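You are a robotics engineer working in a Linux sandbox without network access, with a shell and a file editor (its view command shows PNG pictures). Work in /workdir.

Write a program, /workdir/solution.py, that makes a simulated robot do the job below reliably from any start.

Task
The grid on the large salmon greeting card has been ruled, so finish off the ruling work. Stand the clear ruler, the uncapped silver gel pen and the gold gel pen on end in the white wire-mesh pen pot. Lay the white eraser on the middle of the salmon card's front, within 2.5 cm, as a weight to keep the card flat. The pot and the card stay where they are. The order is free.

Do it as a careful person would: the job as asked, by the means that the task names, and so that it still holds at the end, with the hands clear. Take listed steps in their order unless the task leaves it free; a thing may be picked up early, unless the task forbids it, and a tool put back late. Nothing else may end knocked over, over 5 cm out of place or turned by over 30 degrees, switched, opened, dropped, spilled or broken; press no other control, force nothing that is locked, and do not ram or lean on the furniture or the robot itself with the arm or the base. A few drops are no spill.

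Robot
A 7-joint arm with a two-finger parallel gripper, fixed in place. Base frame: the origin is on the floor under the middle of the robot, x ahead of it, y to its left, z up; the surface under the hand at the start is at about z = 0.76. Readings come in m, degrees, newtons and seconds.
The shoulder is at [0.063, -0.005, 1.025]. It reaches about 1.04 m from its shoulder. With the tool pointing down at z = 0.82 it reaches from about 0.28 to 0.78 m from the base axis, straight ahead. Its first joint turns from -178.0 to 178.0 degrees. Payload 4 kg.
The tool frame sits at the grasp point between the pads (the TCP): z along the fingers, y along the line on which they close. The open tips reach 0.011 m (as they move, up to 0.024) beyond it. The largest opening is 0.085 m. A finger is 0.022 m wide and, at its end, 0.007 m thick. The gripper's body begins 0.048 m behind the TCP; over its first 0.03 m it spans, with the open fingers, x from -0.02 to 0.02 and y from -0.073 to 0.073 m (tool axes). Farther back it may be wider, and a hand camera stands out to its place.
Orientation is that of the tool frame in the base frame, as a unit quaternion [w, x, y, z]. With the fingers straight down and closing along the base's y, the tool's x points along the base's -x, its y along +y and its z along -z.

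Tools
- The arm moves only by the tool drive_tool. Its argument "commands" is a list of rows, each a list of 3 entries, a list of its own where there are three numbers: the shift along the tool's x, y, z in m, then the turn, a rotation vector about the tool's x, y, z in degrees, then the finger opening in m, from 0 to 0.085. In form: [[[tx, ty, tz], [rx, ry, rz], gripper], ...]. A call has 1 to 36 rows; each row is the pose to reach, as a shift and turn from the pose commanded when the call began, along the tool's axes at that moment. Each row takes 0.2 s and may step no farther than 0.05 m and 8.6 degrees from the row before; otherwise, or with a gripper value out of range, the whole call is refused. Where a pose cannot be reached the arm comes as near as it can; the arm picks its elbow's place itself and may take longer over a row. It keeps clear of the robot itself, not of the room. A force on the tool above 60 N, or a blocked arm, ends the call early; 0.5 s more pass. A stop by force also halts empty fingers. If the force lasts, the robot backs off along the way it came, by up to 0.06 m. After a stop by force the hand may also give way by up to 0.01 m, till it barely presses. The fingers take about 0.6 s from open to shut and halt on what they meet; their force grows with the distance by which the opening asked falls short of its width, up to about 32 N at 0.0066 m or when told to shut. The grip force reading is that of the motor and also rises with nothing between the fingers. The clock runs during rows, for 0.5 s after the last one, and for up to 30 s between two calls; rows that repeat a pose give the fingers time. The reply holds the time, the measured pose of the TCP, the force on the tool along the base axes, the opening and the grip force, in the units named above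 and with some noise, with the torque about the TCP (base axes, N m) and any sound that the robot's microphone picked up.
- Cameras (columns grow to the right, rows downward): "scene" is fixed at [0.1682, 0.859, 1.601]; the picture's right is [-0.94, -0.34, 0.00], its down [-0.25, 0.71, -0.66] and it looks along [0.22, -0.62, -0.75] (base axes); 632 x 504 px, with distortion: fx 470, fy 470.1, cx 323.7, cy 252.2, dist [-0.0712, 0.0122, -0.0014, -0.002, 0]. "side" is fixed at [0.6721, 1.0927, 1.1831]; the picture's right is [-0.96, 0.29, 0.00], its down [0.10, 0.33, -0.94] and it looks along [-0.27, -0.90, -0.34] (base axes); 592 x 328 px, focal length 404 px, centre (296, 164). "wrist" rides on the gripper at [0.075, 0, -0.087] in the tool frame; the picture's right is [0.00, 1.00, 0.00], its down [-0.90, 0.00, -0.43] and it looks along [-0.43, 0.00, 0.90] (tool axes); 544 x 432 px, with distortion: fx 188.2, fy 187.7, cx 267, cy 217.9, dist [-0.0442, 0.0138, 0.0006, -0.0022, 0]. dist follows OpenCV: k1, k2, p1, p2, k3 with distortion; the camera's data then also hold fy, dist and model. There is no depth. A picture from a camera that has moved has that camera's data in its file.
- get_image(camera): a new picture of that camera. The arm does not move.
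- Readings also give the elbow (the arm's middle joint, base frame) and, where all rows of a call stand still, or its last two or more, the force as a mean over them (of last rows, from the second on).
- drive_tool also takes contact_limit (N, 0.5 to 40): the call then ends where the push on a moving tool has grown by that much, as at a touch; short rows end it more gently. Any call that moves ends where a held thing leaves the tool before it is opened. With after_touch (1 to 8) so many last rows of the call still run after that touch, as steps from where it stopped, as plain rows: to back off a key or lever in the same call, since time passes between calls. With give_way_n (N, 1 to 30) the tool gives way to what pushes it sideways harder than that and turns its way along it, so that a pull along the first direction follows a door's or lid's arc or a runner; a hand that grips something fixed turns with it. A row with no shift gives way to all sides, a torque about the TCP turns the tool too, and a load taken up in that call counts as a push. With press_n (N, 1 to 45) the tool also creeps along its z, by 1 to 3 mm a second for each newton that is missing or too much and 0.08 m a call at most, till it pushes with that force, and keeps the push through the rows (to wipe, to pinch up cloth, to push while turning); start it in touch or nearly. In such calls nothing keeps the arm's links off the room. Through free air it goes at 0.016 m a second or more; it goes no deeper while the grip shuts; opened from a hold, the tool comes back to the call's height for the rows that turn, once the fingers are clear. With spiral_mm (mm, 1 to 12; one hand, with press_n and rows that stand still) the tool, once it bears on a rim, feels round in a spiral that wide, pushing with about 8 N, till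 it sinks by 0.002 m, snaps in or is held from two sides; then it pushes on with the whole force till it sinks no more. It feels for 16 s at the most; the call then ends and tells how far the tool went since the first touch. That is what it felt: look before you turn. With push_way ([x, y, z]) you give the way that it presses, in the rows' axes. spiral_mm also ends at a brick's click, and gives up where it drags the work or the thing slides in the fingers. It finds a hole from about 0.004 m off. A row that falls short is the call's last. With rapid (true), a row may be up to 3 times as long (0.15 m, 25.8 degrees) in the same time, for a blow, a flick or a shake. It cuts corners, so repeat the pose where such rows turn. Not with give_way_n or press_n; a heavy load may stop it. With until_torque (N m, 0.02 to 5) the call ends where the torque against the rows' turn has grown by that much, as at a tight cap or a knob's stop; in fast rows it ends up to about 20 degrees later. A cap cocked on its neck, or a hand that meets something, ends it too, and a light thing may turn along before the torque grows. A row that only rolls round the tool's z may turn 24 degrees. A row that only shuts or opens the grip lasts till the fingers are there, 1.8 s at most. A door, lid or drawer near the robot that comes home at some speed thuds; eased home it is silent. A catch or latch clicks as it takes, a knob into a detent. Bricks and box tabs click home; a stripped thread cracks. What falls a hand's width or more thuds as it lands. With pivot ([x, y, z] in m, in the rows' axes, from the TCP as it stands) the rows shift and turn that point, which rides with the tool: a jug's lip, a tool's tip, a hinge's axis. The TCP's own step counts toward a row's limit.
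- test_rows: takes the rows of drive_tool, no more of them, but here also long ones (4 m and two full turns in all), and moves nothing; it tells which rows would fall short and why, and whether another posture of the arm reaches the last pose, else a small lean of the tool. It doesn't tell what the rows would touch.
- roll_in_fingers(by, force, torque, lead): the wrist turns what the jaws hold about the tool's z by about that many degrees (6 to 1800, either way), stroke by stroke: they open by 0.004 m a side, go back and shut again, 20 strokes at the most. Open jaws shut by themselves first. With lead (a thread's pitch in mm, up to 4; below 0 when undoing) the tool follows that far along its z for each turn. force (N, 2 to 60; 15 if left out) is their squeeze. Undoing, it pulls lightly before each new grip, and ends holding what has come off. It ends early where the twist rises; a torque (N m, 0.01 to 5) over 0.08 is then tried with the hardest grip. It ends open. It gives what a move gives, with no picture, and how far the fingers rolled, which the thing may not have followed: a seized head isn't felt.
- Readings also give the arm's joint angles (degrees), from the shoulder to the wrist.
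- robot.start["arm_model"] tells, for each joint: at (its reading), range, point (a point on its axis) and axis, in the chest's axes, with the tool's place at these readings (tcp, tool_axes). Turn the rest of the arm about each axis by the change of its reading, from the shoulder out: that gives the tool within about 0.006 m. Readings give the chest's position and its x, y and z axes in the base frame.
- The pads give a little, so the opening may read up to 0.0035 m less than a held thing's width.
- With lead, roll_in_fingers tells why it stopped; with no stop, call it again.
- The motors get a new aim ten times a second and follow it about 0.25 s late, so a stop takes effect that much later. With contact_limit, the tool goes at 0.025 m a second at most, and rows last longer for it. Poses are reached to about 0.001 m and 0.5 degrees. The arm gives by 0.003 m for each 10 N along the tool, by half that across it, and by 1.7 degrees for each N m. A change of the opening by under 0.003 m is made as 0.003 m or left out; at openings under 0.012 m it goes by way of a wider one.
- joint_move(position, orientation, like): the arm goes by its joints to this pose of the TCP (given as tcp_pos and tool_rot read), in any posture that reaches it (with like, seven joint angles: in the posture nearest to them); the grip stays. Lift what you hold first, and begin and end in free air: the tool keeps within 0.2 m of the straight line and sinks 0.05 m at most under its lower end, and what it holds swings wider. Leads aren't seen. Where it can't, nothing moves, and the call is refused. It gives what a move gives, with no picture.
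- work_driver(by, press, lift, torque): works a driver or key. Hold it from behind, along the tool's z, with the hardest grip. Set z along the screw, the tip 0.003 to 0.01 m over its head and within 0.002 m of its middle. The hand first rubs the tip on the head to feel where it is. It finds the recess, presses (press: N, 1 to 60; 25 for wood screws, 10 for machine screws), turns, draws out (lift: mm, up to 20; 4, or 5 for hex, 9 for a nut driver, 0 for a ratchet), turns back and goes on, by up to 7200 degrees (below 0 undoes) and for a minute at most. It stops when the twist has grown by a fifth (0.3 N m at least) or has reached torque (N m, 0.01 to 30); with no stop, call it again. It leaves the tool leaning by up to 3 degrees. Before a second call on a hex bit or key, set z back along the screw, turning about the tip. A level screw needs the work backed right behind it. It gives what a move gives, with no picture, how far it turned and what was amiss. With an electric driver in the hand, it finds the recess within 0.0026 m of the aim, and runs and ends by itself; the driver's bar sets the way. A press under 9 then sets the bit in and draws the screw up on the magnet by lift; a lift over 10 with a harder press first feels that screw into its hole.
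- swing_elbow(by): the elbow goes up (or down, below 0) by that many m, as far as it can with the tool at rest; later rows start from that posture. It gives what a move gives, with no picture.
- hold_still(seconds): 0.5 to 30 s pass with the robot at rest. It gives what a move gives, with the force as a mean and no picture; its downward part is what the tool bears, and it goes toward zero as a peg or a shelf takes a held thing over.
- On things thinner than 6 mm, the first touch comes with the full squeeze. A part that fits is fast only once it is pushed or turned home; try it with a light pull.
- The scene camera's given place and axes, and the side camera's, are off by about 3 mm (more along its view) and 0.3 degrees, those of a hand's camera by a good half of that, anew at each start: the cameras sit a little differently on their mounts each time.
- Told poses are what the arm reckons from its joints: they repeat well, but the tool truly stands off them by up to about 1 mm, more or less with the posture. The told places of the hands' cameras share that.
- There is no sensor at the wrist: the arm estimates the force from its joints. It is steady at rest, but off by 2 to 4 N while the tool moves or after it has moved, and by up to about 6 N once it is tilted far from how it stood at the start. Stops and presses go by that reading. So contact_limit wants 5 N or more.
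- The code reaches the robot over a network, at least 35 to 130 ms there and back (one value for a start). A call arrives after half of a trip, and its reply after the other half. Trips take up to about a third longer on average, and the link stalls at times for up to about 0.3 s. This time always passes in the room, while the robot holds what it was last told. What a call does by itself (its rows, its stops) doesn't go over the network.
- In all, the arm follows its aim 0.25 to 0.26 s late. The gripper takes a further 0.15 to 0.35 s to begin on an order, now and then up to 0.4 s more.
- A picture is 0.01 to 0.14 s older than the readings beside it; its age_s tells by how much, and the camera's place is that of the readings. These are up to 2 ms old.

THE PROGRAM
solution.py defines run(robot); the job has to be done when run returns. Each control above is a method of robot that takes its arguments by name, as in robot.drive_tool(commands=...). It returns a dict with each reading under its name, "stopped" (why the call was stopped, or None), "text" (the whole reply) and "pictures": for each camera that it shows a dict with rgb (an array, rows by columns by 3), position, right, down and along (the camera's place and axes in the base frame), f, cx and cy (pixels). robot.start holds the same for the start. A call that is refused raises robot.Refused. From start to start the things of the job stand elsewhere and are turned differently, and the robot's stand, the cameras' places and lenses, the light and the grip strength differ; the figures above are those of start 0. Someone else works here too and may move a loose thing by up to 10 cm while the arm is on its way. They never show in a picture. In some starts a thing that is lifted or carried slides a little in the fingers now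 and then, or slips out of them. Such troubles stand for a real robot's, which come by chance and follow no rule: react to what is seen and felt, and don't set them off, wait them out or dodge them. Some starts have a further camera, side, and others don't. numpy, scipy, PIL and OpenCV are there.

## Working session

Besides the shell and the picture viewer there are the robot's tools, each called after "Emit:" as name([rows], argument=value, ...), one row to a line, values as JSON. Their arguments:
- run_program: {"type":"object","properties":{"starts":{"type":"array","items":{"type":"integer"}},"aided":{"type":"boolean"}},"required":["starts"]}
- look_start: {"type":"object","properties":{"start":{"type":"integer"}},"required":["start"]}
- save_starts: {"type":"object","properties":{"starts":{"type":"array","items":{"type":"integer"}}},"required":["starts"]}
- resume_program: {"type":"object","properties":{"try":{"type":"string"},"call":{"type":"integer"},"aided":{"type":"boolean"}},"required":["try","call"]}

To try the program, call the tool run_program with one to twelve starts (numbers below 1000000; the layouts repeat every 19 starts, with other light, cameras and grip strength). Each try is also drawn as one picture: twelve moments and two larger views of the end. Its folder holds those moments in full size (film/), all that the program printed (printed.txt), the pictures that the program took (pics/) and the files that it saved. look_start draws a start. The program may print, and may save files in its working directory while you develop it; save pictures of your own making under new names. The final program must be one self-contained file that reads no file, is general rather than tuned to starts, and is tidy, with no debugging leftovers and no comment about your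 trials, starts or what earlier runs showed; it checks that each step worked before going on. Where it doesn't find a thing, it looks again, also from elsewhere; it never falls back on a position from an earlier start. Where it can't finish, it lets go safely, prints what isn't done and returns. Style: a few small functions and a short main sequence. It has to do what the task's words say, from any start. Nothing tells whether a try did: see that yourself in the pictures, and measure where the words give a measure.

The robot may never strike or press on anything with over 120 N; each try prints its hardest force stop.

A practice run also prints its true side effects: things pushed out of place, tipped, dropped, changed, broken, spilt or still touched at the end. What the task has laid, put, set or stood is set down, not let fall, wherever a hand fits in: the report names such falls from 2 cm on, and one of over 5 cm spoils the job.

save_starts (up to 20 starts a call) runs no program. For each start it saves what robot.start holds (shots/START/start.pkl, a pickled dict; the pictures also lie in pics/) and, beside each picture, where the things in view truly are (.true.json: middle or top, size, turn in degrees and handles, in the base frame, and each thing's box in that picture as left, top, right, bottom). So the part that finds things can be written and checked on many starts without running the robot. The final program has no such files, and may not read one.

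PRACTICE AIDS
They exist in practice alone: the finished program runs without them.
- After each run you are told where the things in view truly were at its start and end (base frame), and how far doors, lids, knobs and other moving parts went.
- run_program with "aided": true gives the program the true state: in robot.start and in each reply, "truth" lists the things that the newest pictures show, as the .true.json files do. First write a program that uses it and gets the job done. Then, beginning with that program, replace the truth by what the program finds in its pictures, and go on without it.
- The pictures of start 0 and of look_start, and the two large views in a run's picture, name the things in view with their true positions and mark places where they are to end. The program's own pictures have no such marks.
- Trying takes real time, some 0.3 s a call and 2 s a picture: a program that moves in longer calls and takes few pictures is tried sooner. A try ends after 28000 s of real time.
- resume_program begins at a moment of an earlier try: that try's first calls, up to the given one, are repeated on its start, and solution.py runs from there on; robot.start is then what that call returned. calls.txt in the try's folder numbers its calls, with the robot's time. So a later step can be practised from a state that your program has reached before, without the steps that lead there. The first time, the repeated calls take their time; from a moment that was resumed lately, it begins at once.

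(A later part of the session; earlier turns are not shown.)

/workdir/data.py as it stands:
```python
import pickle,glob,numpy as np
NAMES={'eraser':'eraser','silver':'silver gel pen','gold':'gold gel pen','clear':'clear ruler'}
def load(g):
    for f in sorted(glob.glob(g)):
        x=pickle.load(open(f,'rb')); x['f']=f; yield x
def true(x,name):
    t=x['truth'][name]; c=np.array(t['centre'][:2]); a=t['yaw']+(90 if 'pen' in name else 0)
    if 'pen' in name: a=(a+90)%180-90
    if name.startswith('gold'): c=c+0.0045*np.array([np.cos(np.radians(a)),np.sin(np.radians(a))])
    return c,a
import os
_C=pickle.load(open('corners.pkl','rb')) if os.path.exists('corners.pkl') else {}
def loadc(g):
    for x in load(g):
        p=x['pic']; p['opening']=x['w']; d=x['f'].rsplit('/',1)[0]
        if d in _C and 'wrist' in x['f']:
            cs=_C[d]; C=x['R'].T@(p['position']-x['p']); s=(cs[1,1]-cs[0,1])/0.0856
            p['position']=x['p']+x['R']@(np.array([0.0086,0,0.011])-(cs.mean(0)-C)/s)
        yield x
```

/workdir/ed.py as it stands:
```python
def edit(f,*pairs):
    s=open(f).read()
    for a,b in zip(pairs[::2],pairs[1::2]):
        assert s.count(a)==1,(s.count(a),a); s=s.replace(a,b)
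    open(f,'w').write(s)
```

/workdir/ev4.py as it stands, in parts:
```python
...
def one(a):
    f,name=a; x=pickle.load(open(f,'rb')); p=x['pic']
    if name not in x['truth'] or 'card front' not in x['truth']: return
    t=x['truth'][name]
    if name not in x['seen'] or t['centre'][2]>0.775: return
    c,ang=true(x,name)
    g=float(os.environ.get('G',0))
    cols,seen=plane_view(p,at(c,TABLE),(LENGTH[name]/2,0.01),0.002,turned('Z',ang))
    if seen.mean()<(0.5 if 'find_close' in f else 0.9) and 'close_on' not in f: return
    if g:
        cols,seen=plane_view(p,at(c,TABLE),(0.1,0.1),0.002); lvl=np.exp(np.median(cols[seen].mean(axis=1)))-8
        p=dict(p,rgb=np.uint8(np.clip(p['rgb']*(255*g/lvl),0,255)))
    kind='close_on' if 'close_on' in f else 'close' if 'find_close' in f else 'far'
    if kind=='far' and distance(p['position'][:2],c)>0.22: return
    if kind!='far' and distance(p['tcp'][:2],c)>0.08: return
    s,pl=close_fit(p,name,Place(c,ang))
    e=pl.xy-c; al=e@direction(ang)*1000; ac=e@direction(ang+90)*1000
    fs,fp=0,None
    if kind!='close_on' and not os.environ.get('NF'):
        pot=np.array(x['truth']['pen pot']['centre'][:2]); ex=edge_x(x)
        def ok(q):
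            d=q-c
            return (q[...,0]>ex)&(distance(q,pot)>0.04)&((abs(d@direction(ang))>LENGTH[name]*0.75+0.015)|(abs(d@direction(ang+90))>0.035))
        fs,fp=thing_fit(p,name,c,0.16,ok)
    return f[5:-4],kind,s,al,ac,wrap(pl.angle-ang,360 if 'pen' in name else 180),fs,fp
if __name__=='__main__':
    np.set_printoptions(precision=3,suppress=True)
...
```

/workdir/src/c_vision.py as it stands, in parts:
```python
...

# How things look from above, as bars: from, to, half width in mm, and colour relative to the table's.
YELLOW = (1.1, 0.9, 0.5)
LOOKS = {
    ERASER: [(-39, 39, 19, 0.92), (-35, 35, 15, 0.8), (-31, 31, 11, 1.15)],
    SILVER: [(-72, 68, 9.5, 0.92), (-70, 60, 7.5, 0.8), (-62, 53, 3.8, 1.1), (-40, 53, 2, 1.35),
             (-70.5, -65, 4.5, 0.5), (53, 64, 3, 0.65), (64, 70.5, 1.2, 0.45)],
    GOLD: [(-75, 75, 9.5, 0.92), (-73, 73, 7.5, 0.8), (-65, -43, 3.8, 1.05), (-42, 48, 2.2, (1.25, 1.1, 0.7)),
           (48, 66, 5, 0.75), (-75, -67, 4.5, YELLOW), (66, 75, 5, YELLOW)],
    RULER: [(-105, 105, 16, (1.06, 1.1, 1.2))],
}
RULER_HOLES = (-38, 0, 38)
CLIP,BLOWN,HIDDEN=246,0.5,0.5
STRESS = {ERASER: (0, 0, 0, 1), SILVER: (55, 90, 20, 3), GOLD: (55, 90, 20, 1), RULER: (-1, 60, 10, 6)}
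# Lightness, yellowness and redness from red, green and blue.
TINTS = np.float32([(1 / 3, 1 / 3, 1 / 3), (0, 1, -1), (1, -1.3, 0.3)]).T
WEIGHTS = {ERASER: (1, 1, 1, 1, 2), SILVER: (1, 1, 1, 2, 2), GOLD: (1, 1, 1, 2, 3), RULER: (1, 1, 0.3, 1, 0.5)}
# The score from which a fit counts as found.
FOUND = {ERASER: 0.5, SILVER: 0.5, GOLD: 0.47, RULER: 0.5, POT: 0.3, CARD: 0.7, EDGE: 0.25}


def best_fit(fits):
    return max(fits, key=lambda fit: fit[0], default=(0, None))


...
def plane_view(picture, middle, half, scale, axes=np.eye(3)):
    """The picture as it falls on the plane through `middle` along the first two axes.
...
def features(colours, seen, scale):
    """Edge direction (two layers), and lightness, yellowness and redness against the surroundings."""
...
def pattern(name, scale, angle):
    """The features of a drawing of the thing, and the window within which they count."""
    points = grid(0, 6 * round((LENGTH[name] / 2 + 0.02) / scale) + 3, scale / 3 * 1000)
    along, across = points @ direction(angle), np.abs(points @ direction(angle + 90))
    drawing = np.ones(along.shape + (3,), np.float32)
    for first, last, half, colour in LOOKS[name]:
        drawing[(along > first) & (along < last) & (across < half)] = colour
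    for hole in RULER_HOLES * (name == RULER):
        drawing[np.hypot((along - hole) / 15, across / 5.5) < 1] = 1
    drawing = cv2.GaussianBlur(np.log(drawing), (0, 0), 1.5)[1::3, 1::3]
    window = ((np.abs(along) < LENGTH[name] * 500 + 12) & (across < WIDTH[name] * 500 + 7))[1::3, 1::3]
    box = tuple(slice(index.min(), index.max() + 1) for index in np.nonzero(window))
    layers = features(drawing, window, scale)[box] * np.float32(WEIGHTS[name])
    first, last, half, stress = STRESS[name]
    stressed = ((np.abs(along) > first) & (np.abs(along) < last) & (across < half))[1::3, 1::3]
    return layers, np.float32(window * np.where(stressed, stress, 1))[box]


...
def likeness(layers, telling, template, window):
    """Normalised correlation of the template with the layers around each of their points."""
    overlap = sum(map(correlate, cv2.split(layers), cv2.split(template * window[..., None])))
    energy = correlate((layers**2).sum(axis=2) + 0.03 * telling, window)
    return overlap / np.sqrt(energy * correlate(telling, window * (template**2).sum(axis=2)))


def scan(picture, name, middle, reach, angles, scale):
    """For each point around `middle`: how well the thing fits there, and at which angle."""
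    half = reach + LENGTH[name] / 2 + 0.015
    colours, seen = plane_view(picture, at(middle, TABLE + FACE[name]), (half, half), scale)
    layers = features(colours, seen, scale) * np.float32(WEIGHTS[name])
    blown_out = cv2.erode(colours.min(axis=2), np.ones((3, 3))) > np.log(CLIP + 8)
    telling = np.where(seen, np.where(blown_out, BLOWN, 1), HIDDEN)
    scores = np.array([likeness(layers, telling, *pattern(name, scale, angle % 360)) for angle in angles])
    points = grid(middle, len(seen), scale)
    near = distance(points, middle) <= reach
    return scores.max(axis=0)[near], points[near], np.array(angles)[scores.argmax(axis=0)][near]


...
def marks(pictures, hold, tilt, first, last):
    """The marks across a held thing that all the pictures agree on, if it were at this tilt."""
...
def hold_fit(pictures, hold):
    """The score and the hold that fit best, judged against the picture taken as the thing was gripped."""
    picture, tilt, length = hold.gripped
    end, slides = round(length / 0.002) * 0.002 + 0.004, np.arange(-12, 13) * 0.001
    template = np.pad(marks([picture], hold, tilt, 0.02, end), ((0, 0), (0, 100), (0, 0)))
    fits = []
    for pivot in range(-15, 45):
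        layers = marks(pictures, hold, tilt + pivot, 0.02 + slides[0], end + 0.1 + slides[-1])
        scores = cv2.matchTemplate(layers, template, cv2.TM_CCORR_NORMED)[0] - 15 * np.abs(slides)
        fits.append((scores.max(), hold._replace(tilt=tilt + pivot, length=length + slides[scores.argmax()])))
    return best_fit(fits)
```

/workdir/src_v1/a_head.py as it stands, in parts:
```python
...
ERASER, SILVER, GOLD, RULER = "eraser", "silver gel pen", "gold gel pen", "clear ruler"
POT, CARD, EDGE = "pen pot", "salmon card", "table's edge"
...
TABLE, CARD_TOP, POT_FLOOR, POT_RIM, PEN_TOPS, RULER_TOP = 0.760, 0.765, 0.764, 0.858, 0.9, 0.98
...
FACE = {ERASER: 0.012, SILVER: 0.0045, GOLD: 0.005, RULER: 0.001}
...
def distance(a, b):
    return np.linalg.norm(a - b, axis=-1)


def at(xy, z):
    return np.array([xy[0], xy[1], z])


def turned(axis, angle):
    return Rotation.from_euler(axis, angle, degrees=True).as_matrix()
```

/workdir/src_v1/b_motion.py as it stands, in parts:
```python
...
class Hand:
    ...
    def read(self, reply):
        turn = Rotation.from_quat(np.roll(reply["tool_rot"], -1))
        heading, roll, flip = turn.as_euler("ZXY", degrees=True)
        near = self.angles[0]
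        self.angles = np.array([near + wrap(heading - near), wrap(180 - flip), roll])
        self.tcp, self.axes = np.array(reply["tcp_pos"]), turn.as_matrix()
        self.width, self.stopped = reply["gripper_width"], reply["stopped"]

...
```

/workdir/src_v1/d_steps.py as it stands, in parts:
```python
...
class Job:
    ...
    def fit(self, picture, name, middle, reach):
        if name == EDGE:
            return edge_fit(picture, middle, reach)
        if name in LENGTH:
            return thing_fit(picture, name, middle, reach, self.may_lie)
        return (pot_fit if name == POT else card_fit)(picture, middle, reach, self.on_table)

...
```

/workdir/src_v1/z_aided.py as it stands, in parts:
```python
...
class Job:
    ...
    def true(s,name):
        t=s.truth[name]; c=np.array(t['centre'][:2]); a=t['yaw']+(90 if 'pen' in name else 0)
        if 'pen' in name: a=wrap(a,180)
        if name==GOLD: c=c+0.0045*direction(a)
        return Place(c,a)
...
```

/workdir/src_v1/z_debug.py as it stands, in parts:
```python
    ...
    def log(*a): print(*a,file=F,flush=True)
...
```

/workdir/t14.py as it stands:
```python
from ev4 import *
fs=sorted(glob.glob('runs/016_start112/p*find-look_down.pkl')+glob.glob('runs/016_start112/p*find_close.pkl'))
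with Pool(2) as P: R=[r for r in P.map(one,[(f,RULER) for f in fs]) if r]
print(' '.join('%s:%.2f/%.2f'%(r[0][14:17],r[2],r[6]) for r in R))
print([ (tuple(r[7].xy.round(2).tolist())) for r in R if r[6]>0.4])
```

```bash
cd /workdir && sed -i 's/RULER: (1, 1, 0.3, 1, 0.5)}/RULER: (1, 1, 0.3, 0.5, 0.3)}/; s/CLIP,BLOWN,HIDDEN=246,0.5,0.5/CLIP,BLOWN,HIDDEN=246,0.4,0.5/; s/RULER: (-1, 60, 10, 6)/RULER: (-1, 60, 10, 12)/' src/c_vision.py && sed -i "s/if kind!='close_on' and not os.environ.get('NF'):/if kind!='close_on' and int(f.split('\/p')[1][:3])%int(os.environ.get('NF',1))==0:/" ev4.py && time NF=2 V=2 python ev4.py esgr | sed 's/np.int64//; s/Place(xy=array//'
```

```text
eraser         far      n= 30 score [0.56 0.6  0.62 0.64] along [-3. -2. -0.  2.  2.] across 4.0 ang>4 0 false [0.   0.38 0.38]
    low 020_start209/p007_find-look_down 0.56 -2 -1 false 0.00
    low 020_start221/p007_find-look_down 0.60 -1 -1 false 0.00
    false 020_start200/p016_find-look_down 0.38 ([0.564, 0.499]), angle=(104))
    false 016_start109/p016_find-look_down 0.38 ([0.439, 0.3  ]), angle=(6))
eraser         close    n= 30 score [0.62 0.65 0.67 0.68] along [-1. -1. -0.  2. 10.] across 4.0 ang>4 0 false [0.43 0.5  0.52]
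    low 020_start209/p008_approach-find_close 0.62 -1 -2 false 0.42
    low 020_start200/p021_approach-find_close 0.64 -1 -1 false 0.00
    false 020_start221/p012_approach-find_close 0.52 ([0.552, 0.562]), angle=(106))
    false 020_start13/p008_approach-find_close 0.51 ([0.603, 0.565]), angle=(104))
eraser         close_on n= 26 score [0.3  0.36 0.39 0.42] along [-1. -1. -0.  1.  2.] across 3.0 ang>4 0 false [0. 0. 0.]
    low 016_start109/p018_pick_up-close_on 0.30 0 0 false 0.00
    low 020_start200/p022_pick_up-close_on 0.35 -1 -1 false 0.00
silver gel pen far      n= 66 score [0.47 0.5  0.52 0.55] along [-4. -4. -2.  0.  1.] across 4.0 ang>4 0 false [0.29 0.39 0.4 ]
    low 020_start16/p005_find-look_down 0.47 0 2 false 0.00
    low 016_start112/p006_find-look_down 0.48 -3 -0 false 0.28
    false 015_start102/p014_find-look_down 0.40 ([0.378, 0.438]), angle=(351))
    false 020_start221/p016_find-look_down 0.40 ([0.388, 0.434]), angle=(181))
silver gel pen close    n= 22 score [0.51 0.52 0.53 0.55] along [-4. -3. -2. -0.  0.] across 2.0 ang>4 0 false [0.   0.35 0.36]
    low 020_start16/p013_approach-find_close 0.51 -2 2 false 0.00
    low 020_start209/p013_approach-find_close 0.52 -2 1 false 0.00
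    false 016_start110/p016_approach-find_close 0.36 ([0.384, 0.339]), angle=(-4))
    false 016_start109/p022_approach-find_close 0.35 ([0.382, 0.39 ]), angle=(-4))
silver gel pen close_on n= 22 score [0.46 0.48 0.49 0.51] along [-4. -3. -2. -0.  1.] across 3.0 ang>4 0 false [0. 0. 0.]
    low 015_start100/p014_pick_up-close_on 0.46 -4 3 false 0.00
    low 020_start200/p027_pick_up-close_on 0.48 -3 -0 false 0.00
gold gel pen   far      n= 55 score [0.47 0.54 0.57 0.58] along [-5. -4. -2.  0.  0.] across 4.0 ang>4 6 false [0.   0.33 0.36]
    low 015_start104/p005_find-look_down 0.47 -2 1 false 0.00
    low 020_start16/p007_find-look_down 0.53 -3 -1 false 0.00
    false 020_start19/p022_find-look_down 0.36 ([0.246, 0.418]), angle=(269))
    false 020_start209/p022_find-look_down 0.35 ([0.247, 0.42 ]), angle=(89))
gold gel pen   close    n= 24 score [0.57 0.58 0.6  0.63] along [-2. -2. -1.  1.  1.] across 2.0 ang>4 0 false [0.   0.39 0.4 ]
    low 016_start112/p015_approach-find_close 0.57 -1 -0 false 0.00
    low 020_start221/p045_approach-find_close 0.58 1 0 false 0.00
    false 016_start110/p026_approach-find_close 0.40 ([0.387, 0.183]), angle=(272))
    false 020_start200/p036_approach-find_close 0.39 ([0.384, 0.232]), angle=(269))
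gold gel pen   close_on n= 23 score [0.56 0.56 0.59 0.61] along [-2. -2.  0.  1.  1.] across 2.0 ang>4 0 false [0. 0. 0.]
    low 020_start221/p046_pick_up-close_on 0.56 1 -0 false 0.00
    low 020_start221/p037_pick_up-close_on 0.56 0 1 false 0.00
clear ruler    far      n= 81 score [0.48 0.55 0.63 0.69] along [-3. -3. -1.  1.  3.] across 4.0 ang>4 0 false [0.   0.39 0.43]
    low 016_start112/p057_find-look_down 0.48 0 -3 false 0.00
    low 016_start112/p070_find-look_down 0.50 0 -3 false 0.39
    false 016_start112/p056_find-look_down 0.43 ([0.304, 0.256]), angle=(86))
    false 016_start112/p042_find-look_down 0.42 ([0.256, 0.522]), angle=(90))
clear ruler    close    n= 50 score [0.53 0.62 0.72 0.76] along [-10.  -2.  -0.   1.   2.] across 5.0 ang>4 0 false [0.   0.33 0.4 ]
    low 016_start112/p043_approach-find_close 0.53 0 -1 false 0.00
    low 016_start110/p036_approach-find_close 0.56 1 1 false 0.28
    false 016_start112/p082_approach-find_close 0.40 ([0.361, 0.381]), angle=(89))
    false 015_start100/p036_approach-find_close 0.34 ([0.281, 0.688]), angle=(90))
clear ruler    close_on n= 22 score [0.59 0.7  0.73 0.75] along [-2. -1.  0.  1.  1.] across 2.0 ang>4 0 false [0. 0. 0.]
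    low 016_start106/p014_pick_up-close_on 0.59 0 1 false 0.00
    low 020_start16/p036_stand_ruler-close_on 0.70 1 -1 false 0.00
real	5m12.356s
user	10m6.606s
sys	0m5.514s
```

```bash
cd /workdir && X="HIDDEN=1" python t14.py; for g in 1.0 1.2; do echo G=$g; G=$g X="HIDDEN=1;STRESS[SILVER]=(55,90,20,2)" NF=3 python ev4.py esgr 'runs/016_start10[678]' 'runs/020_start2[023]*' | sed 's/np.int64//; s/Place(xy=array//'; done
```

```text
036:0.58/0.38 041:0.55/0.39 042:0.68/0.42 043:0.48/0.33 044:0.61/0.40 049:0.54/0.40 051:0.57/0.40 056:0.60/0.41 057:0.48/0.39 058:0.64/0.38 063:0.74/0.44 064:0.59/0.39 065:0.54/0.43 070:0.50/0.41 071:0.59/0.39 072:0.74/0.39 073:0.51/0.33 074:0.57/0.36 079:0.74/0.40 080:0.77/0.29 082:0.79/0.40
[(0.26, 0.52), (0.3, 0.26), (0.26, 0.48), (0.32, 0.31), (0.33, 0.54)]
G=1.0
eraser         far      n= 12 score [0.56 0.56 0.57 0.61] along [-2. -2. -1.  1.  1.] across 3.0 ang>4 0 false [0. 0. 0.]
eraser         close    n= 11 score [0.61 0.62 0.65 0.66] along [-1. -1. -1.  0.  0.] across 2.0 ang>4 0 false [0.   0.4  0.43]
eraser         close_on n= 11 score [0.29 0.3  0.32 0.35] along [-1. -1. -1.  0.  1.] across 2.0 ang>4 0 false [0. 0. 0.]
silver gel pen far      n= 19 score [0.46 0.47 0.49 0.51] along [-4. -4. -2.  0.  1.] across 3.0 ang>4 0 false [0.  0.4 0.4]
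silver gel pen close    n=  7 score [0.52 0.52 0.52 0.53] along [-10.  -8.  -2.  -1.  -1.] across 1.0 ang>4 1 false [0. 0. 0.]
silver gel pen close_on n=  7 score [0.46 0.46 0.47 0.47] along [-11.  -8.  -2.  -1.  -1.] across 2.0 ang>4 0 false [0. 0. 0.]
gold gel pen   far      n= 19 score [0.54 0.54 0.57 0.59] along [-4. -4. -3. -1. -1.] across 4.0 ang>4 0 false [0. 0. 0.]
gold gel pen   close    n=  9 score [0.54 0.55 0.56 0.61] along [-2. -2. -1.  1.  1.] across 2.0 ang>4 0 false [0.29 0.36 0.38]
gold gel pen   close_on n=  9 score [0.54 0.54 0.54 0.59] along [-2. -2. -0.  1.  1.] across 2.0 ang>4 0 false [0. 0. 0.]
clear ruler    far      n= 28 score [0.62 0.67 0.7  0.75] along [-3. -3. -1.  3.  3.] across 2.0 ang>4 0 false [0.   0.38 0.39]
clear ruler    close    n= 15 score [0.06 0.45 0.7  0.75] along [-2. -1. -0.  1.  2.] across 11.0 ang>4 0 false [0.   0.38 0.4 ]
clear ruler    close_on n=  8 score [0.46 0.54 0.69 0.76] along [-1. -1.  0.  0.  0.] across 2.0 ang>4 0 false [0. 0. 0.]
G=1.2
eraser         far      n= 12 score [0.36 0.36 0.41 0.48] along [-3. -3. -1.  1.  1.] across 2.0 ang>4 0 false [0. 0. 0.]
eraser         close    n= 11 score [0.54 0.55 0.58 0.6 ] along [-2. -2. -1. -0.  0.] across 2.0 ang>4 0 false [0.   0.39 0.45]
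eraser         close_on n= 11 score [0.24 0.25 0.27 0.3 ] along [-2. -2. -1.  0.  1.] across 2.0 ang>4 0 false [0. 0. 0.]
silver gel pen far      n= 19 score [0.29 0.3  0.34 0.4 ] along [-5. -4. -2.  0.  1.] across 5.0 ang>4 0 false [0.   0.36 0.39]
silver gel pen close    n=  7 score [0.41 0.42 0.43 0.45] along [-3. -3. -2. -0.  0.] across 1.0 ang>4 0 false [0. 0. 0.]
silver gel pen close_on n=  7 score [0.36 0.37 0.38 0.41] along [-11. -11.  -9.  -1.  -1.] across 2.0 ang>4 0 false [0. 0. 0.]
gold gel pen   far      n= 19 score [0.55 0.56 0.59 0.6 ] along [-4. -4. -3. -1.  0.] across 7.0 ang>4 0 false [0. 0. 0.]
gold gel pen   close    n=  9 score [0.55 0.56 0.59 0.61] along [-2. -2. -1.  1.  1.] across 2.0 ang>4 0 false [0.36 0.42 0.43]
gold gel pen   close_on n=  9 score [0.54 0.55 0.58 0.59] along [-2. -2. -0.  1.  1.] across 2.0 ang>4 0 false [0. 0. 0.]
clear ruler    far      n= 28 score [0.08 0.09 0.2  0.24] along [-4. -4. -1.  3.  4.] across 4.0 ang>4 0 false [0.   0.34 0.38]
clear ruler    close    n= 15 score [0.01 0.04 0.46 0.53] along [-2. -1. -0.  3.  4.] across 11.0 ang>4 0 false [0.   0.33 0.34]
clear ruler    close_on n=  8 score [0.31 0.34 0.41 0.52] along [-2. -1.  0.  1.  1.] across 2.0 ang>4 0 false [0. 0. 0.]
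numpy/_core/fromnumeric.py:3860: RuntimeWarning: Mean of empty slice.
  return _methods._mean(a, axis=axis, dtype=dtype,
numpy/_core/_methods.py:144: RuntimeWarning: invalid value encountered in divide
  ret = ret.dtype.type(ret / rcount)
/workdir/ev4.py:22: RuntimeWarning: invalid value encountered in cast
  p=dict(p,rgb=np.uint8(np.clip(p['rgb']*(255*g/lvl),0,255)))
numpy/_core/fromnumeric.py:3860: RuntimeWarning: Mean of empty slice.
  return _methods._mean(a, axis=axis, dtype=dtype,
numpy/_core/_methods.py:144: RuntimeWarning: invalid value encountered in divide
  ret = ret.dtype.type(ret / rcount)
/workdir/ev4.py:22: RuntimeWarning: invalid value encountered in cast
  p=dict(p,rgb=np.uint8(np.clip(p['rgb']*(255*g/lvl),0,255)))
numpy/_core/fromnumeric.py:3860: RuntimeWarning: Mean of empty slice.
  return _methods._mean(a, axis=axis, dtype=dtype,
numpy/_core/_methods.py:144: RuntimeWarning: invalid value encountered in divide
  ret = ret.dtype.type(ret / rcount)
/workdir/ev4.py:22: RuntimeWarning: invalid value encountered in cast
  p=dict(p,rgb=np.uint8(np.clip(p['rgb']*(255*g/lvl),0,255)))
numpy/_core/fromnumeric.py:3860: RuntimeWarning: Mean of empty slice.
  return _methods._mean(a, axis=axis, dtype=dtype,
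numpy/_core/_methods.py:144: RuntimeWarning: invalid value encountered in divide
  ret = ret.dtype.type(ret / rcount)
/workdir/ev4.py:22: RuntimeWarning: invalid value encountered in cast
  p=dict(p,rgb=np.uint8(np.clip(p['rgb']*(255*g/lvl),0,255)))
numpy/_core/fromnumeric.py:3860: RuntimeWarning: Mean of empty slice.
  return _methods._mean(a, axis=axis, dtype=dtype,
numpy/_core/_methods.py:144: RuntimeWarning: invalid value encountered in divide
  ret = ret.dtype.type(ret / rcount)
/workdir/ev4.py:22: RuntimeWarning: invalid value encountered in cast
  p=dict(p,rgb=np.uint8(np.clip(p['rgb']*(255*g/lvl),0,255)))
numpy/_core/fromnumeric.py:3860: RuntimeWarning: Mean of empty slice.
  return _methods._mean(a, axis=axis, dtype=dtype,
numpy/_core/_methods.py:144: RuntimeWarning: invalid value encountered in divide
  ret = ret.dtype.type(ret / rcount)
/workdir/ev4.py:22: RuntimeWarning: invalid value encountered in cast
  p=dict(p,rgb=np.uint8(np.clip(p['rgb']*(255*g/lvl),0,255)))
numpy/_core/fromnumeric.py:3860: RuntimeWarning: Mean of empty slice.
  return _methods._mean(a, axis=axis, dtype=dtype,
numpy/_core/_methods.py:144: RuntimeWarning: invalid value encountered in divide
  ret = ret.dtype.type(ret / rcount)
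/workdir/ev4.py:22: RuntimeWarning: invalid value encountered in cast
  p=dict(p,rgb=np.uint8(np.clip(p['rgb']*(255*g/lvl),0,255)))
numpy/_core/fromnumeric.py:3860: RuntimeWarning: Mean of empty slice.
  return _methods._mean(a, axis=axis, dtype=dtype,
numpy/_core/_methods.py:144: RuntimeWarning: invalid value encountered in divide
  ret = ret.dtype.type(ret / rcount)
/workdir/ev4.py:22: RuntimeWarning: invalid value encountered in cast
  p=dict(p,rgb=np.uint8(np.clip(p['rgb']*(255*g/lvl),0,255)))
numpy/_core/fromnumeric.py:3860: RuntimeWarning: Mean of empty slice.
  return _methods._mean(a, axis=axis, dtype=dtype,
numpy/_core/_methods.py:144: RuntimeWarning: invalid value encountered in divide
  ret = ret.dtype.type(ret / rcount)
/workdir/ev4.py:22: RuntimeWarning: invalid value encountered in cast
  p=dict(p,rgb=np.uint8(np.clip(p['rgb']*(255*g/lvl),0,255)))
numpy/_core/fromnumeric.py:3860: RuntimeWarning: Mean of empty slice.
  return _methods._mean(a, axis=axis, dtype=dtype,
numpy/_core/_methods.py:144: RuntimeWarning: invalid value encountered in divide
  ret = ret.dtype.type(ret / rcount)
/workdir/ev4.py:22: RuntimeWarning: invalid value encountered in cast
  p=dict(p,rgb=np.uint8(np.clip(p['rgb']*(255*g/lvl),0,255)))
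numpy/_core/fromnumeric.py:3860: RuntimeWarning: Mean of empty slice.
  return _methods._mean(a, axis=axis, dtype=dtype,
numpy/_core/_methods.py:144: RuntimeWarning: invalid value encountered in divide
  ret = ret.dtype.type(ret / rcount)
/workdir/ev4.py:22: RuntimeWarning: invalid value encountered in cast
  p=dict(p,rgb=np.uint8(np.clip(p['rgb']*(255*g/lvl),0,255)))
```

```bash
cd /workdir && cat > t15.py <<'E'
from ev4 import *
import warnings; warnings.simplefilter('ignore')
D=[]
for g in ['runs/01[56]_*','runs/02*']:
  for k in ('find-look_down','find_close','close_on'):
    for f in sorted(glob.glob(f'{g}/p*{k}.pkl')):
        x=pickle.load(open(f,'rb')); p=x['pic']
        for name in (SILVER,GOLD):
            if name not in x['seen'] or x['truth'][name]['centre'][2]>0.775: continue
            c,ang=true(x,name); far=k[4]=='-'
            if distance(p['position'][:2],c)>0.22 or (not far and distance(p['tcp'][:2],c)>0.12): continue
            cols,seen=plane_view(p,at(c,TABLE+FACE[name]),(0.11,0.11),0.001,turned('Z',ang))
            if seen[100:120,40:180].mean()<(0.95 if far else 0.5): continue
            L=features(cols,seen,0.001)
            blown=cv2.erode(cols.min(axis=2),np.ones((3,3)))>np.log(254)
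            D.append(dict(f=f,name=name,k=k,L=L[85:136],tell=np.where(blown,0.4,1)[85:136],im=(cols-np.median(cols[70:150],axis=(0,1)))[85:136]))
pickle.dump(D,open('pens.pkl','wb'))
rows=[]
for name in (SILVER,GOLD):
  for k in ('find-look_down','find_close','close_on'):
    d=[q for q in D if q['name']==name and q['k']==k]; print(name,k,len(d))
    m=np.median([q['im'] for q in d],axis=0); L=np.mean([q['L'] for q in d],axis=0)
    rows.append(np.hstack([np.uint8(np.clip(np.exp(m)*170,0,255))[:,:,::-1],np.uint8(np.clip(np.dstack([L[...,0]]*3)*128+128,0,255))])[10:41])
cv2.imwrite('v/a.png',cv2.resize(np.vstack(rows),None,fx=4,fy=4,interpolation=cv2.INTER_NEAREST))
E
python t15.py
```

```text
silver gel pen find-look_down 60
silver gel pen find_close 22
silver gel pen close_on 22
gold gel pen find-look_down 55
gold gel pen find_close 25
gold gel pen close_on 24
```

View /workdir/v/a.png

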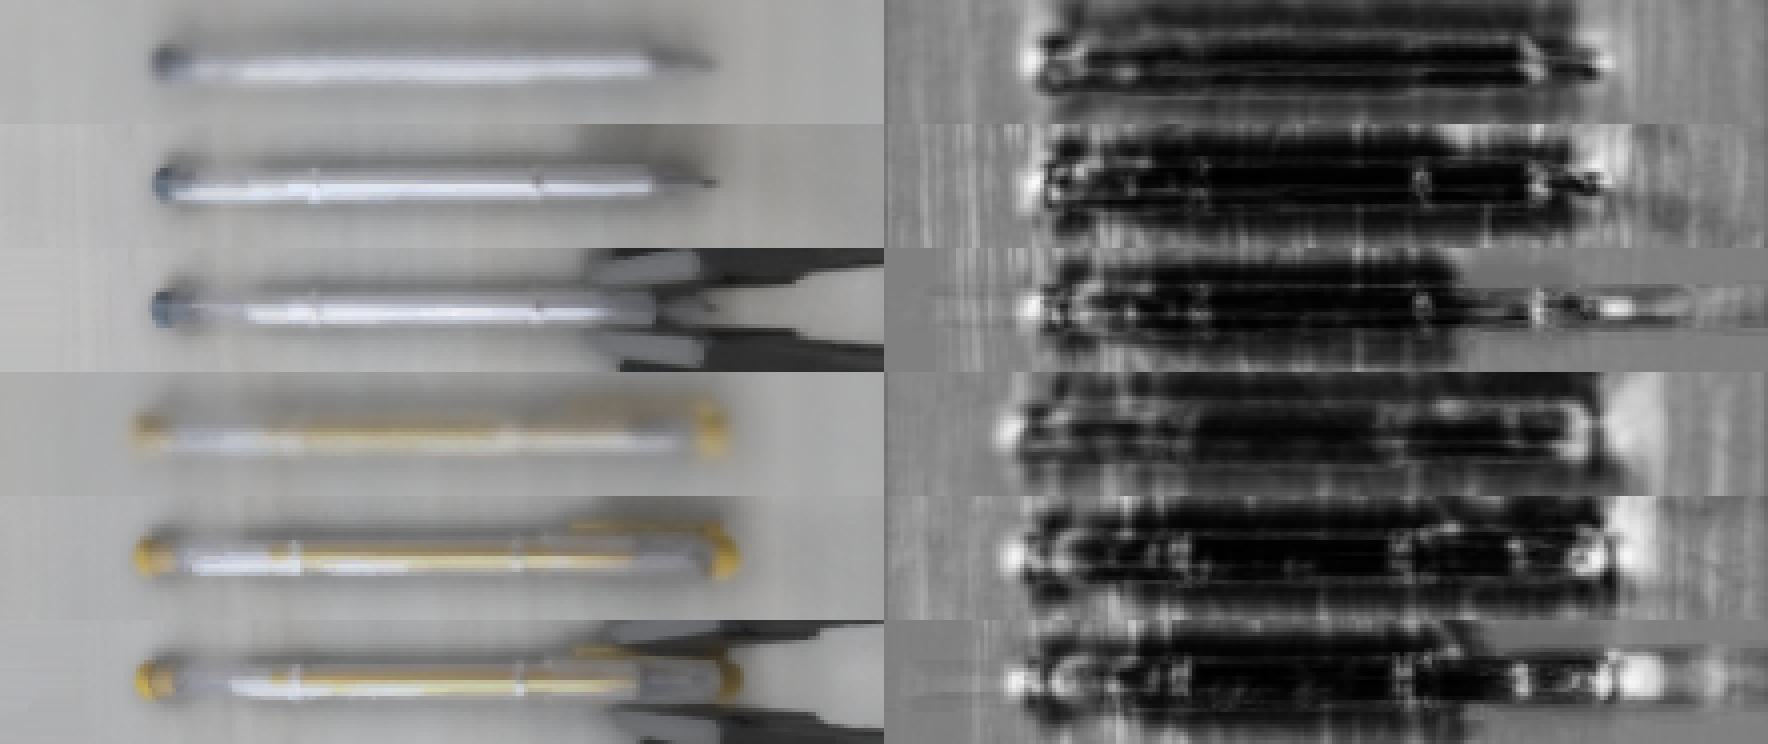

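```bash
cd /workdir && cat > t16.py <<'E'
from ev4 import *
import warnings,copy,time; warnings.simplefilter('ignore')
D=pickle.load(open('pens.pkl','rb'))[::1]
rng=np.random.default_rng(0)
D=[d for d in D if d['k']!='find-look_down' or rng.random()<0.6]
LL=np.float32([d['L'] for d in D]); T=np.float32([d['tell'] for d in D]); N=len(D)
def stack(a): return np.ascontiguousarray(a.reshape((-1,)+a.shape[2:]))
L1,T1=stack(LL),stack(T)
def scores(name):
    pattern.cache_clear(); out=[]
    for ang in(0,180):
        s=likeness(L1*np.float32(WEIGHTS[name]),T1,*pattern(name,0.001,ang)).reshape(N,51,221)[:,21:30,90:131].max(axis=1)
        out.append(s)
    return np.array(out)
def objective(name,show=False):
    s=scores(name); own=np.array([d['name']==name for d in D]); on=np.array([d['k']=='close_on' for d in D]); far=np.array([d['k'][4]=='-' for d in D])
    t=s[0][:,16:24].max(axis=1); sh=np.maximum(s[0][:,:13].max(axis=1),s[0][:,27:].max(axis=1)); fl=s[1].max(axis=1)
    other=s.max(axis=(0,2))[~own&~on]
    lo=lambda v: np.sort(v)[:max(3,len(v)//4)].mean()
    a,b,c,d=lo(t[own&~on]),-lo(-other),lo((t-sh)[own&~far]),lo((t-fl)[own&~on])
    if show: print(name,'true low %.3f min %.3f other %.3f max %.3f shift margin %.3f min %.3f flip margin %.3f min %.3f'%(a,t[own&~on].min(),b,other.max(),c,(t-sh)[own&~far].min(),d,(t-fl)[own&~on].min()),'along',np.percentile(s[0].argmax(axis=1)[own&~far]-20,[0,50,100]))
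    return a-0.35*b+1.0*min(c,0.06)+0.7*min(d,0.06)
def tune(name):
    STRESS[name]=(55,90,20,2)
    bars=[[a,b,h,list(np.ones(3)*c)] for a,b,h,c in LOOKS[name]]
    def put(b): LOOKS[name]=[(x[0],x[1],x[2],tuple(x[3])) for x in b]
    put(bars); best=objective(name,True); t0=time.time()
    while time.time()-t0<400:
        b=copy.deepcopy(bars); i=rng.integers(len(b)); j=rng.integers(5); sg=rng.choice([-1,1])*rng.integers(1,3)
        if j<2: b[i][j]+=sg*(1 if rng.random()<.5 else 3)
        elif j==2: b[i][2]=round(max(1,b[i][2]+sg*0.5)*2)/2
        elif j==3: b[i][3]=list(np.round(np.array(b[i][3])+0.04*sg,2))
        elif i>1: b[i][3]=list(np.round(np.array(b[i][3])+np.array([-0.02,0,0.04])*sg,2))
        if min(b[i][3])<0.2: continue
        put(b); o=objective(name)
        if o>best+0.0007: best,bars=o,b
    put(bars); objective(name,True); print([(a,b,h,tuple(float(v) for v in c)) for a,b,h,c in np.array(bars,dtype=object).tolist()])
if __name__=='__main__':
    with Pool(2) as P: P.map(tune,[SILVER,GOLD])
E
python t16.py 2>&1 | sed 's/np.float64//g; s/np.int64//g'
```

```text
silver gel pen true low 0.528 min 0.515 other 0.419 max 0.447 shift margin 0.015 min 0.005 flip margin 0.030 min 0.014 along [-3. -2.  1.]
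silver gel pen true low 0.594 min 0.566 other 0.379 max 0.403 shift margin 0.062 min 0.047 flip margin 0.049 min 0.034 along [-4. -2.  0.]
[((-67), (69), 11.0, (0.92, 0.92, 0.92)), (-70, (58), 7.5, (0.88, 0.88, 0.88)), (-62, 53, 3.8, (1.08, 1.1, 1.14)), ((-46), (59), 1.0, (1.27, 1.35, 1.51)), (-70.5, (-61), 4.5, (0.62, 0.66, 0.74)), ((54), 64, 3.5, (0.73, 0.73, 0.73)), (64, 70.5, 1.2, (0.53, 0.53, 0.53))]
gold gel pen true low 0.548 min 0.498 other 0.285 max 0.328 shift margin 0.112 min 0.085 flip margin 0.011 min -0.023 along [-3.  0.  1.]
gold gel pen true low 0.586 min 0.538 other 0.283 max 0.319 shift margin 0.108 min 0.086 flip margin 0.058 min -0.029 along [-3.  0.  2.]
[((-72), (78), 10.5, (0.92, 0.92, 0.92)), ((-75), 73, 6.5, (0.88, 0.88, 0.88)), (-65, -43, 3.0, (1.03, 1.05, 1.09)), (-42, 48, 2.5, (1.29, 1.1, 0.62)), ((45), (74), 7.0, (0.77, 0.75, 0.71)), ((-77), -67, 4.0, (1.18, 0.98, 0.58)), (66, 75, 7.0, (1.12, 0.9, 0.46))]
```

```bash
cd /workdir && cat > /tmp/e.py <<'E'
from ed import edit
import re
s=open('src/c_vision.py').read()
a=s.index('# How things look from above'); b=s.index('def best_fit')
s=s[:a]+'''# How things look from above, as bars: from, to, half width in mm, and colour relative to the table's.
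LOOKS = {
    ERASER: [(-39, 39, 19, 0.92), (-35, 35, 15, 0.8), (-31, 31, 11, 1.15)],
    SILVER: [(-67, 69, 11, 0.92), (-70, 58, 7.5, 0.88), (-62, 53, 3.8, (1.08, 1.1, 1.14)),
             (-46, 59, 1, (1.27, 1.35, 1.5)), (-70.5, -61, 4.5, (0.62, 0.66, 0.74)), (54, 64, 3.5, 0.73),
             (64, 70.5, 1.2, 0.53)],
    GOLD: [(-72, 78, 10.5, 0.92), (-75, 73, 6.5, 0.88), (-65, -43, 3, 1.05), (-42, 48, 2.5, (1.3, 1.1, 0.62)),
           (45, 74, 7, 0.75), (-77, -67, 4, (1.18, 0.98, 0.58)), (66, 75, 7, (1.12, 0.9, 0.46))],
    RULER: [(-105, 105, 16, (1.06, 1.1, 1.2))],
}
RULER_HOLES = (-38, 0, 38)
# The pens' ends and the ruler's holes count several times over: from, to, half width in mm, and factor.
STRESS = {ERASER: (0, 0, 0, 1), SILVER: (55, 90, 20, 2), GOLD: (55, 90, 20, 2), RULER: (0, 60, 10, 12)}
# Lightness, yellowness and redness from red, green and blue.
TINTS = np.float32([(1 / 3, 1 / 3, 1 / 3), (0, 1, -1), (1, -1.3, 0.3)]).T
WEIGHTS = {ERASER: (1, 1, 1, 1, 2), SILVER: (1, 1, 1, 2, 2), GOLD: (1, 1, 1, 2, 3), RULER: (1, 1, 0.3, 0.5, 0.3)}
# The score from which a fit counts as found.
FOUND = {ERASER: 0.5, SILVER: 0.49, GOLD: 0.47, RULER: 0.47, POT: 0.3, CARD: 0.7, EDGE: 0.25}


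'''+s[b:]
open('src/c_vision.py','w').write(s)
edit('src/c_vision.py',
'''    blown_out = cv2.erode(colours.min(axis=2), np.ones((3, 3))) > np.log(CLIP + 8)
    telling = np.where(seen, np.where(blown_out, BLOWN, 1), HIDDEN)
''','''    blown_out = cv2.erode(colours.min(axis=2), np.ones((3, 3))) > np.log(254)
    telling = np.where(blown_out, 0.4, 1)
''',
'(np.abs(along) > first)','(np.abs(along) >= first)',
'''    """Normalised correlation of the template with the layers around each of their points."""''',
'''    """Normalised correlation of the template with the layers around each of their points.
    What is missing where the picture is less telling counts less against the fit."""''',
'''and the window within which they count."""''','''and how much each of them counts."""''',
'range(-15, 45)','range(-15, 72)')
E
PYTHONPATH=. python /tmp/e.py; cat evh.py; python evh.py 'runs/020_*' 2>&1 | tail -20
```

```text
import sys,time
exec(open('src/a_head.py').read()+open('src/b_motion.py').read()+open('src/c_vision.py').read()+open('src/d_steps.py').read())
from data import *
np.set_printoptions(suppress=True,precision=2,linewidth=200)
D=[]
for g in sys.argv[1:]:
  for f in sorted(glob.glob(g+'/h*.pkl')):
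    h=Hold(**pickle.load(open(f,'rb'))); n=int(f[-7:-4]); d=f[:-9]
    xs=[next(load(f'{d}/p{n+i:03d}*')) for i in range(3)]; x0=next(load(f"{d}/p{h.gripped[0]['n']:03d}*"))
    if h.name not in xs[-1]['truth']: continue
    v0,v=[x['R'].T@(np.array(x['truth'][h.name]['centre'])-x['p'])-h.pinch for x in (x0,xs[-1])]
    dt=np.degrees(np.arctan2(v[2],v[0])-np.arctan2(v0[2],v0[0])); ds=np.hypot(v[0],v[2])-np.hypot(v0[0],v0[2])
    D.append((f[5:-4],h,[x['pic'] for x in xs],dt,ds))
def maps(h,ps):
    picture,tilt,length=h.gripped; end=round(length/0.002)*0.002+0.004
    t=marks([picture],h,tilt,0.012,end)
    return np.array([cv2.matchTemplate(marks(ps,h,tilt+p,0,end+0.012),t,cv2.TM_CCORR_NORMED)[0] for p in range(-15,45)])
if __name__=='__main__':
  M=[maps(h,ps) for _,h,ps,_,_ in D]
  print('true slides',np.sort([d[4]*1000 for d in D])[[0,1,2,-3,-2,-1]],'pivots',np.sort([d[3] for d in D])[[0,1,-4,-3,-2,-1]])
  for pen in (0,0.01,0.02,0.03):
    R={}
    for (f,h,ps,dt,ds),m in zip(D,M):
        s=m-pen*np.abs(np.arange(-12,13)); i,j=np.unravel_index(s.argmax(),s.shape)
        far=s[np.abs(np.arange(60)-i)>5].max()
        R.setdefault(h.name,[]).append((round(float(abs(i-15-dt)),1),f,round(float(m[i,j]),2),round(float(s[i,j]-far),2)))
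    print('pen',pen)
    for n,r in R.items(): print('  ',n,len(r),sorted(r)[::-1][:2],'min score',min(x[2] for x in r),'min margin',min(x[3] for x in r))
true slides [-1.45 -1.19 -0.86  5.35  6.41  6.62] pivots [-0.88 -0.46 49.34 50.24 60.35 60.49]
pen 0
   silver gel pen 17 [(39.3, '020_start19/h018', 0.38, 0.0), (14.5, '020_start221/h019', 0.33, 0.0)] min score 0.33 min margin 0.0
   gold gel pen 16 [(25.4, '020_start221/h038', 0.21, 0.0), (24.5, '020_start221/h041', 0.22, 0.02)] min score 0.21 min margin 0.0
   clear ruler 14 [(3.5, '020_start16/h037', 0.61, 0.34), (3.3, '020_start16/h040', 0.67, 0.34)] min score 0.45 min margin 0.15
pen 0.01
   silver gel pen 17 [(33.5, '020_start221/h019', 0.33, 0.01), (2.0, '020_start13/h019', 0.69, 0.23)] min score 0.33 min margin 0.01
   gold gel pen 16 [(26.4, '020_start221/h038', 0.2, 0.0), (25.5, '020_start221/h041', 0.21, 0.02)] min score 0.2 min margin 0.0
   clear ruler 14 [(3.5, '020_start16/h037', 0.61, 0.32), (3.3, '020_start16/h040', 0.67, 0.32)] min score 0.45 min margin 0.17
pen 0.02
   silver gel pen 17 [(33.5, '020_start221/h019', 0.33, 0.02), (2.0, '020_start13/h019', 0.69, 0.26)] min score 0.33 min margin 0.02
   gold gel pen 16 [(16.5, '020_start221/h041', 0.14, 0.01), (16.4, '020_start221/h038', 0.15, 0.02)] min score 0.14 min margin 0.01
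   clear ruler 14 [(3.5, '020_start16/h037', 0.61, 0.29), (3.3, '020_start16/h040', 0.67, 0.3)] min score 0.45 min margin 0.18
pen 0.03
   silver gel pen 17 [(33.5, '020_start221/h019', 0.33, 0.03), (2.0, '020_start13/h019', 0.69, 0.29)] min score 0.33 min margin 0.03
   gold gel pen 16 [(16.5, '020_start221/h041', 0.14, 0.02), (16.4, '020_start221/h038', 0.13, 0.02)] min score 0.13 min margin 0.02
   clear ruler 14 [(4.5, '020_start16/h037', 0.59, 0.3), (4.3, '020_start16/h040', 0.63, 0.34)] min score 0.45 min margin 0.19
```

```bash
cd /workdir && cat > t17.py <<'E'
import sys; sys.argv=['x','runs/01[56]_*','runs/020_*']
exec(open('evh.py').read().split("def maps")[0])
pickle.dump([(f,h._asdict(),ps,dt,ds) for f,h,ps,dt,ds in D],open('holds.pkl','wb'))
rows=[]
for f,h,ps,dt,ds in D:
    if f in('020_start19/h018','020_start221/h019','016_start107/h015','020_start221/h038','020_start13/h019'):
        picture,tilt,length=h.gripped; r=[]
        for p,t in [(picture,tilt)]+[(p,tilt+dt) for p in ps]:
            axes=p['axes']@turned('Y',-t); mid=p['tcp']+p['axes']@h.pinch+axes[:,0]*0.08
            c,_=plane_view(p,mid,(0.08,0.008),0.001,axes); r.append(np.uint8(np.clip(np.exp(c)-8,0,255))[:,:,::-1])
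        m=[cv2.resize(np.uint8(marks(q,h,t,0,0.16)*127+128),(161,17),interpolation=cv2.INTER_NEAREST) for q,t in(([picture],tilt),(ps,tilt+dt))]
        rows.append(np.vstack([np.hstack([r[0],r[1],r[2]]),np.hstack([m[0],m[1],r[3]]),np.zeros((4,483,3),np.uint8)])); print(f,round(dt),round(ds*1000))
cv2.imwrite('v/a.png',cv2.resize(np.vstack(rows),None,fx=3.5,fy=3.5,interpolation=cv2.INTER_NEAREST))
E
python t17.py
```

```text
016_start107/h015 0 0
020_start13/h019 3 1
020_start19/h018 1 0
020_start221/h019 0 0
020_start221/h038 60 4
```

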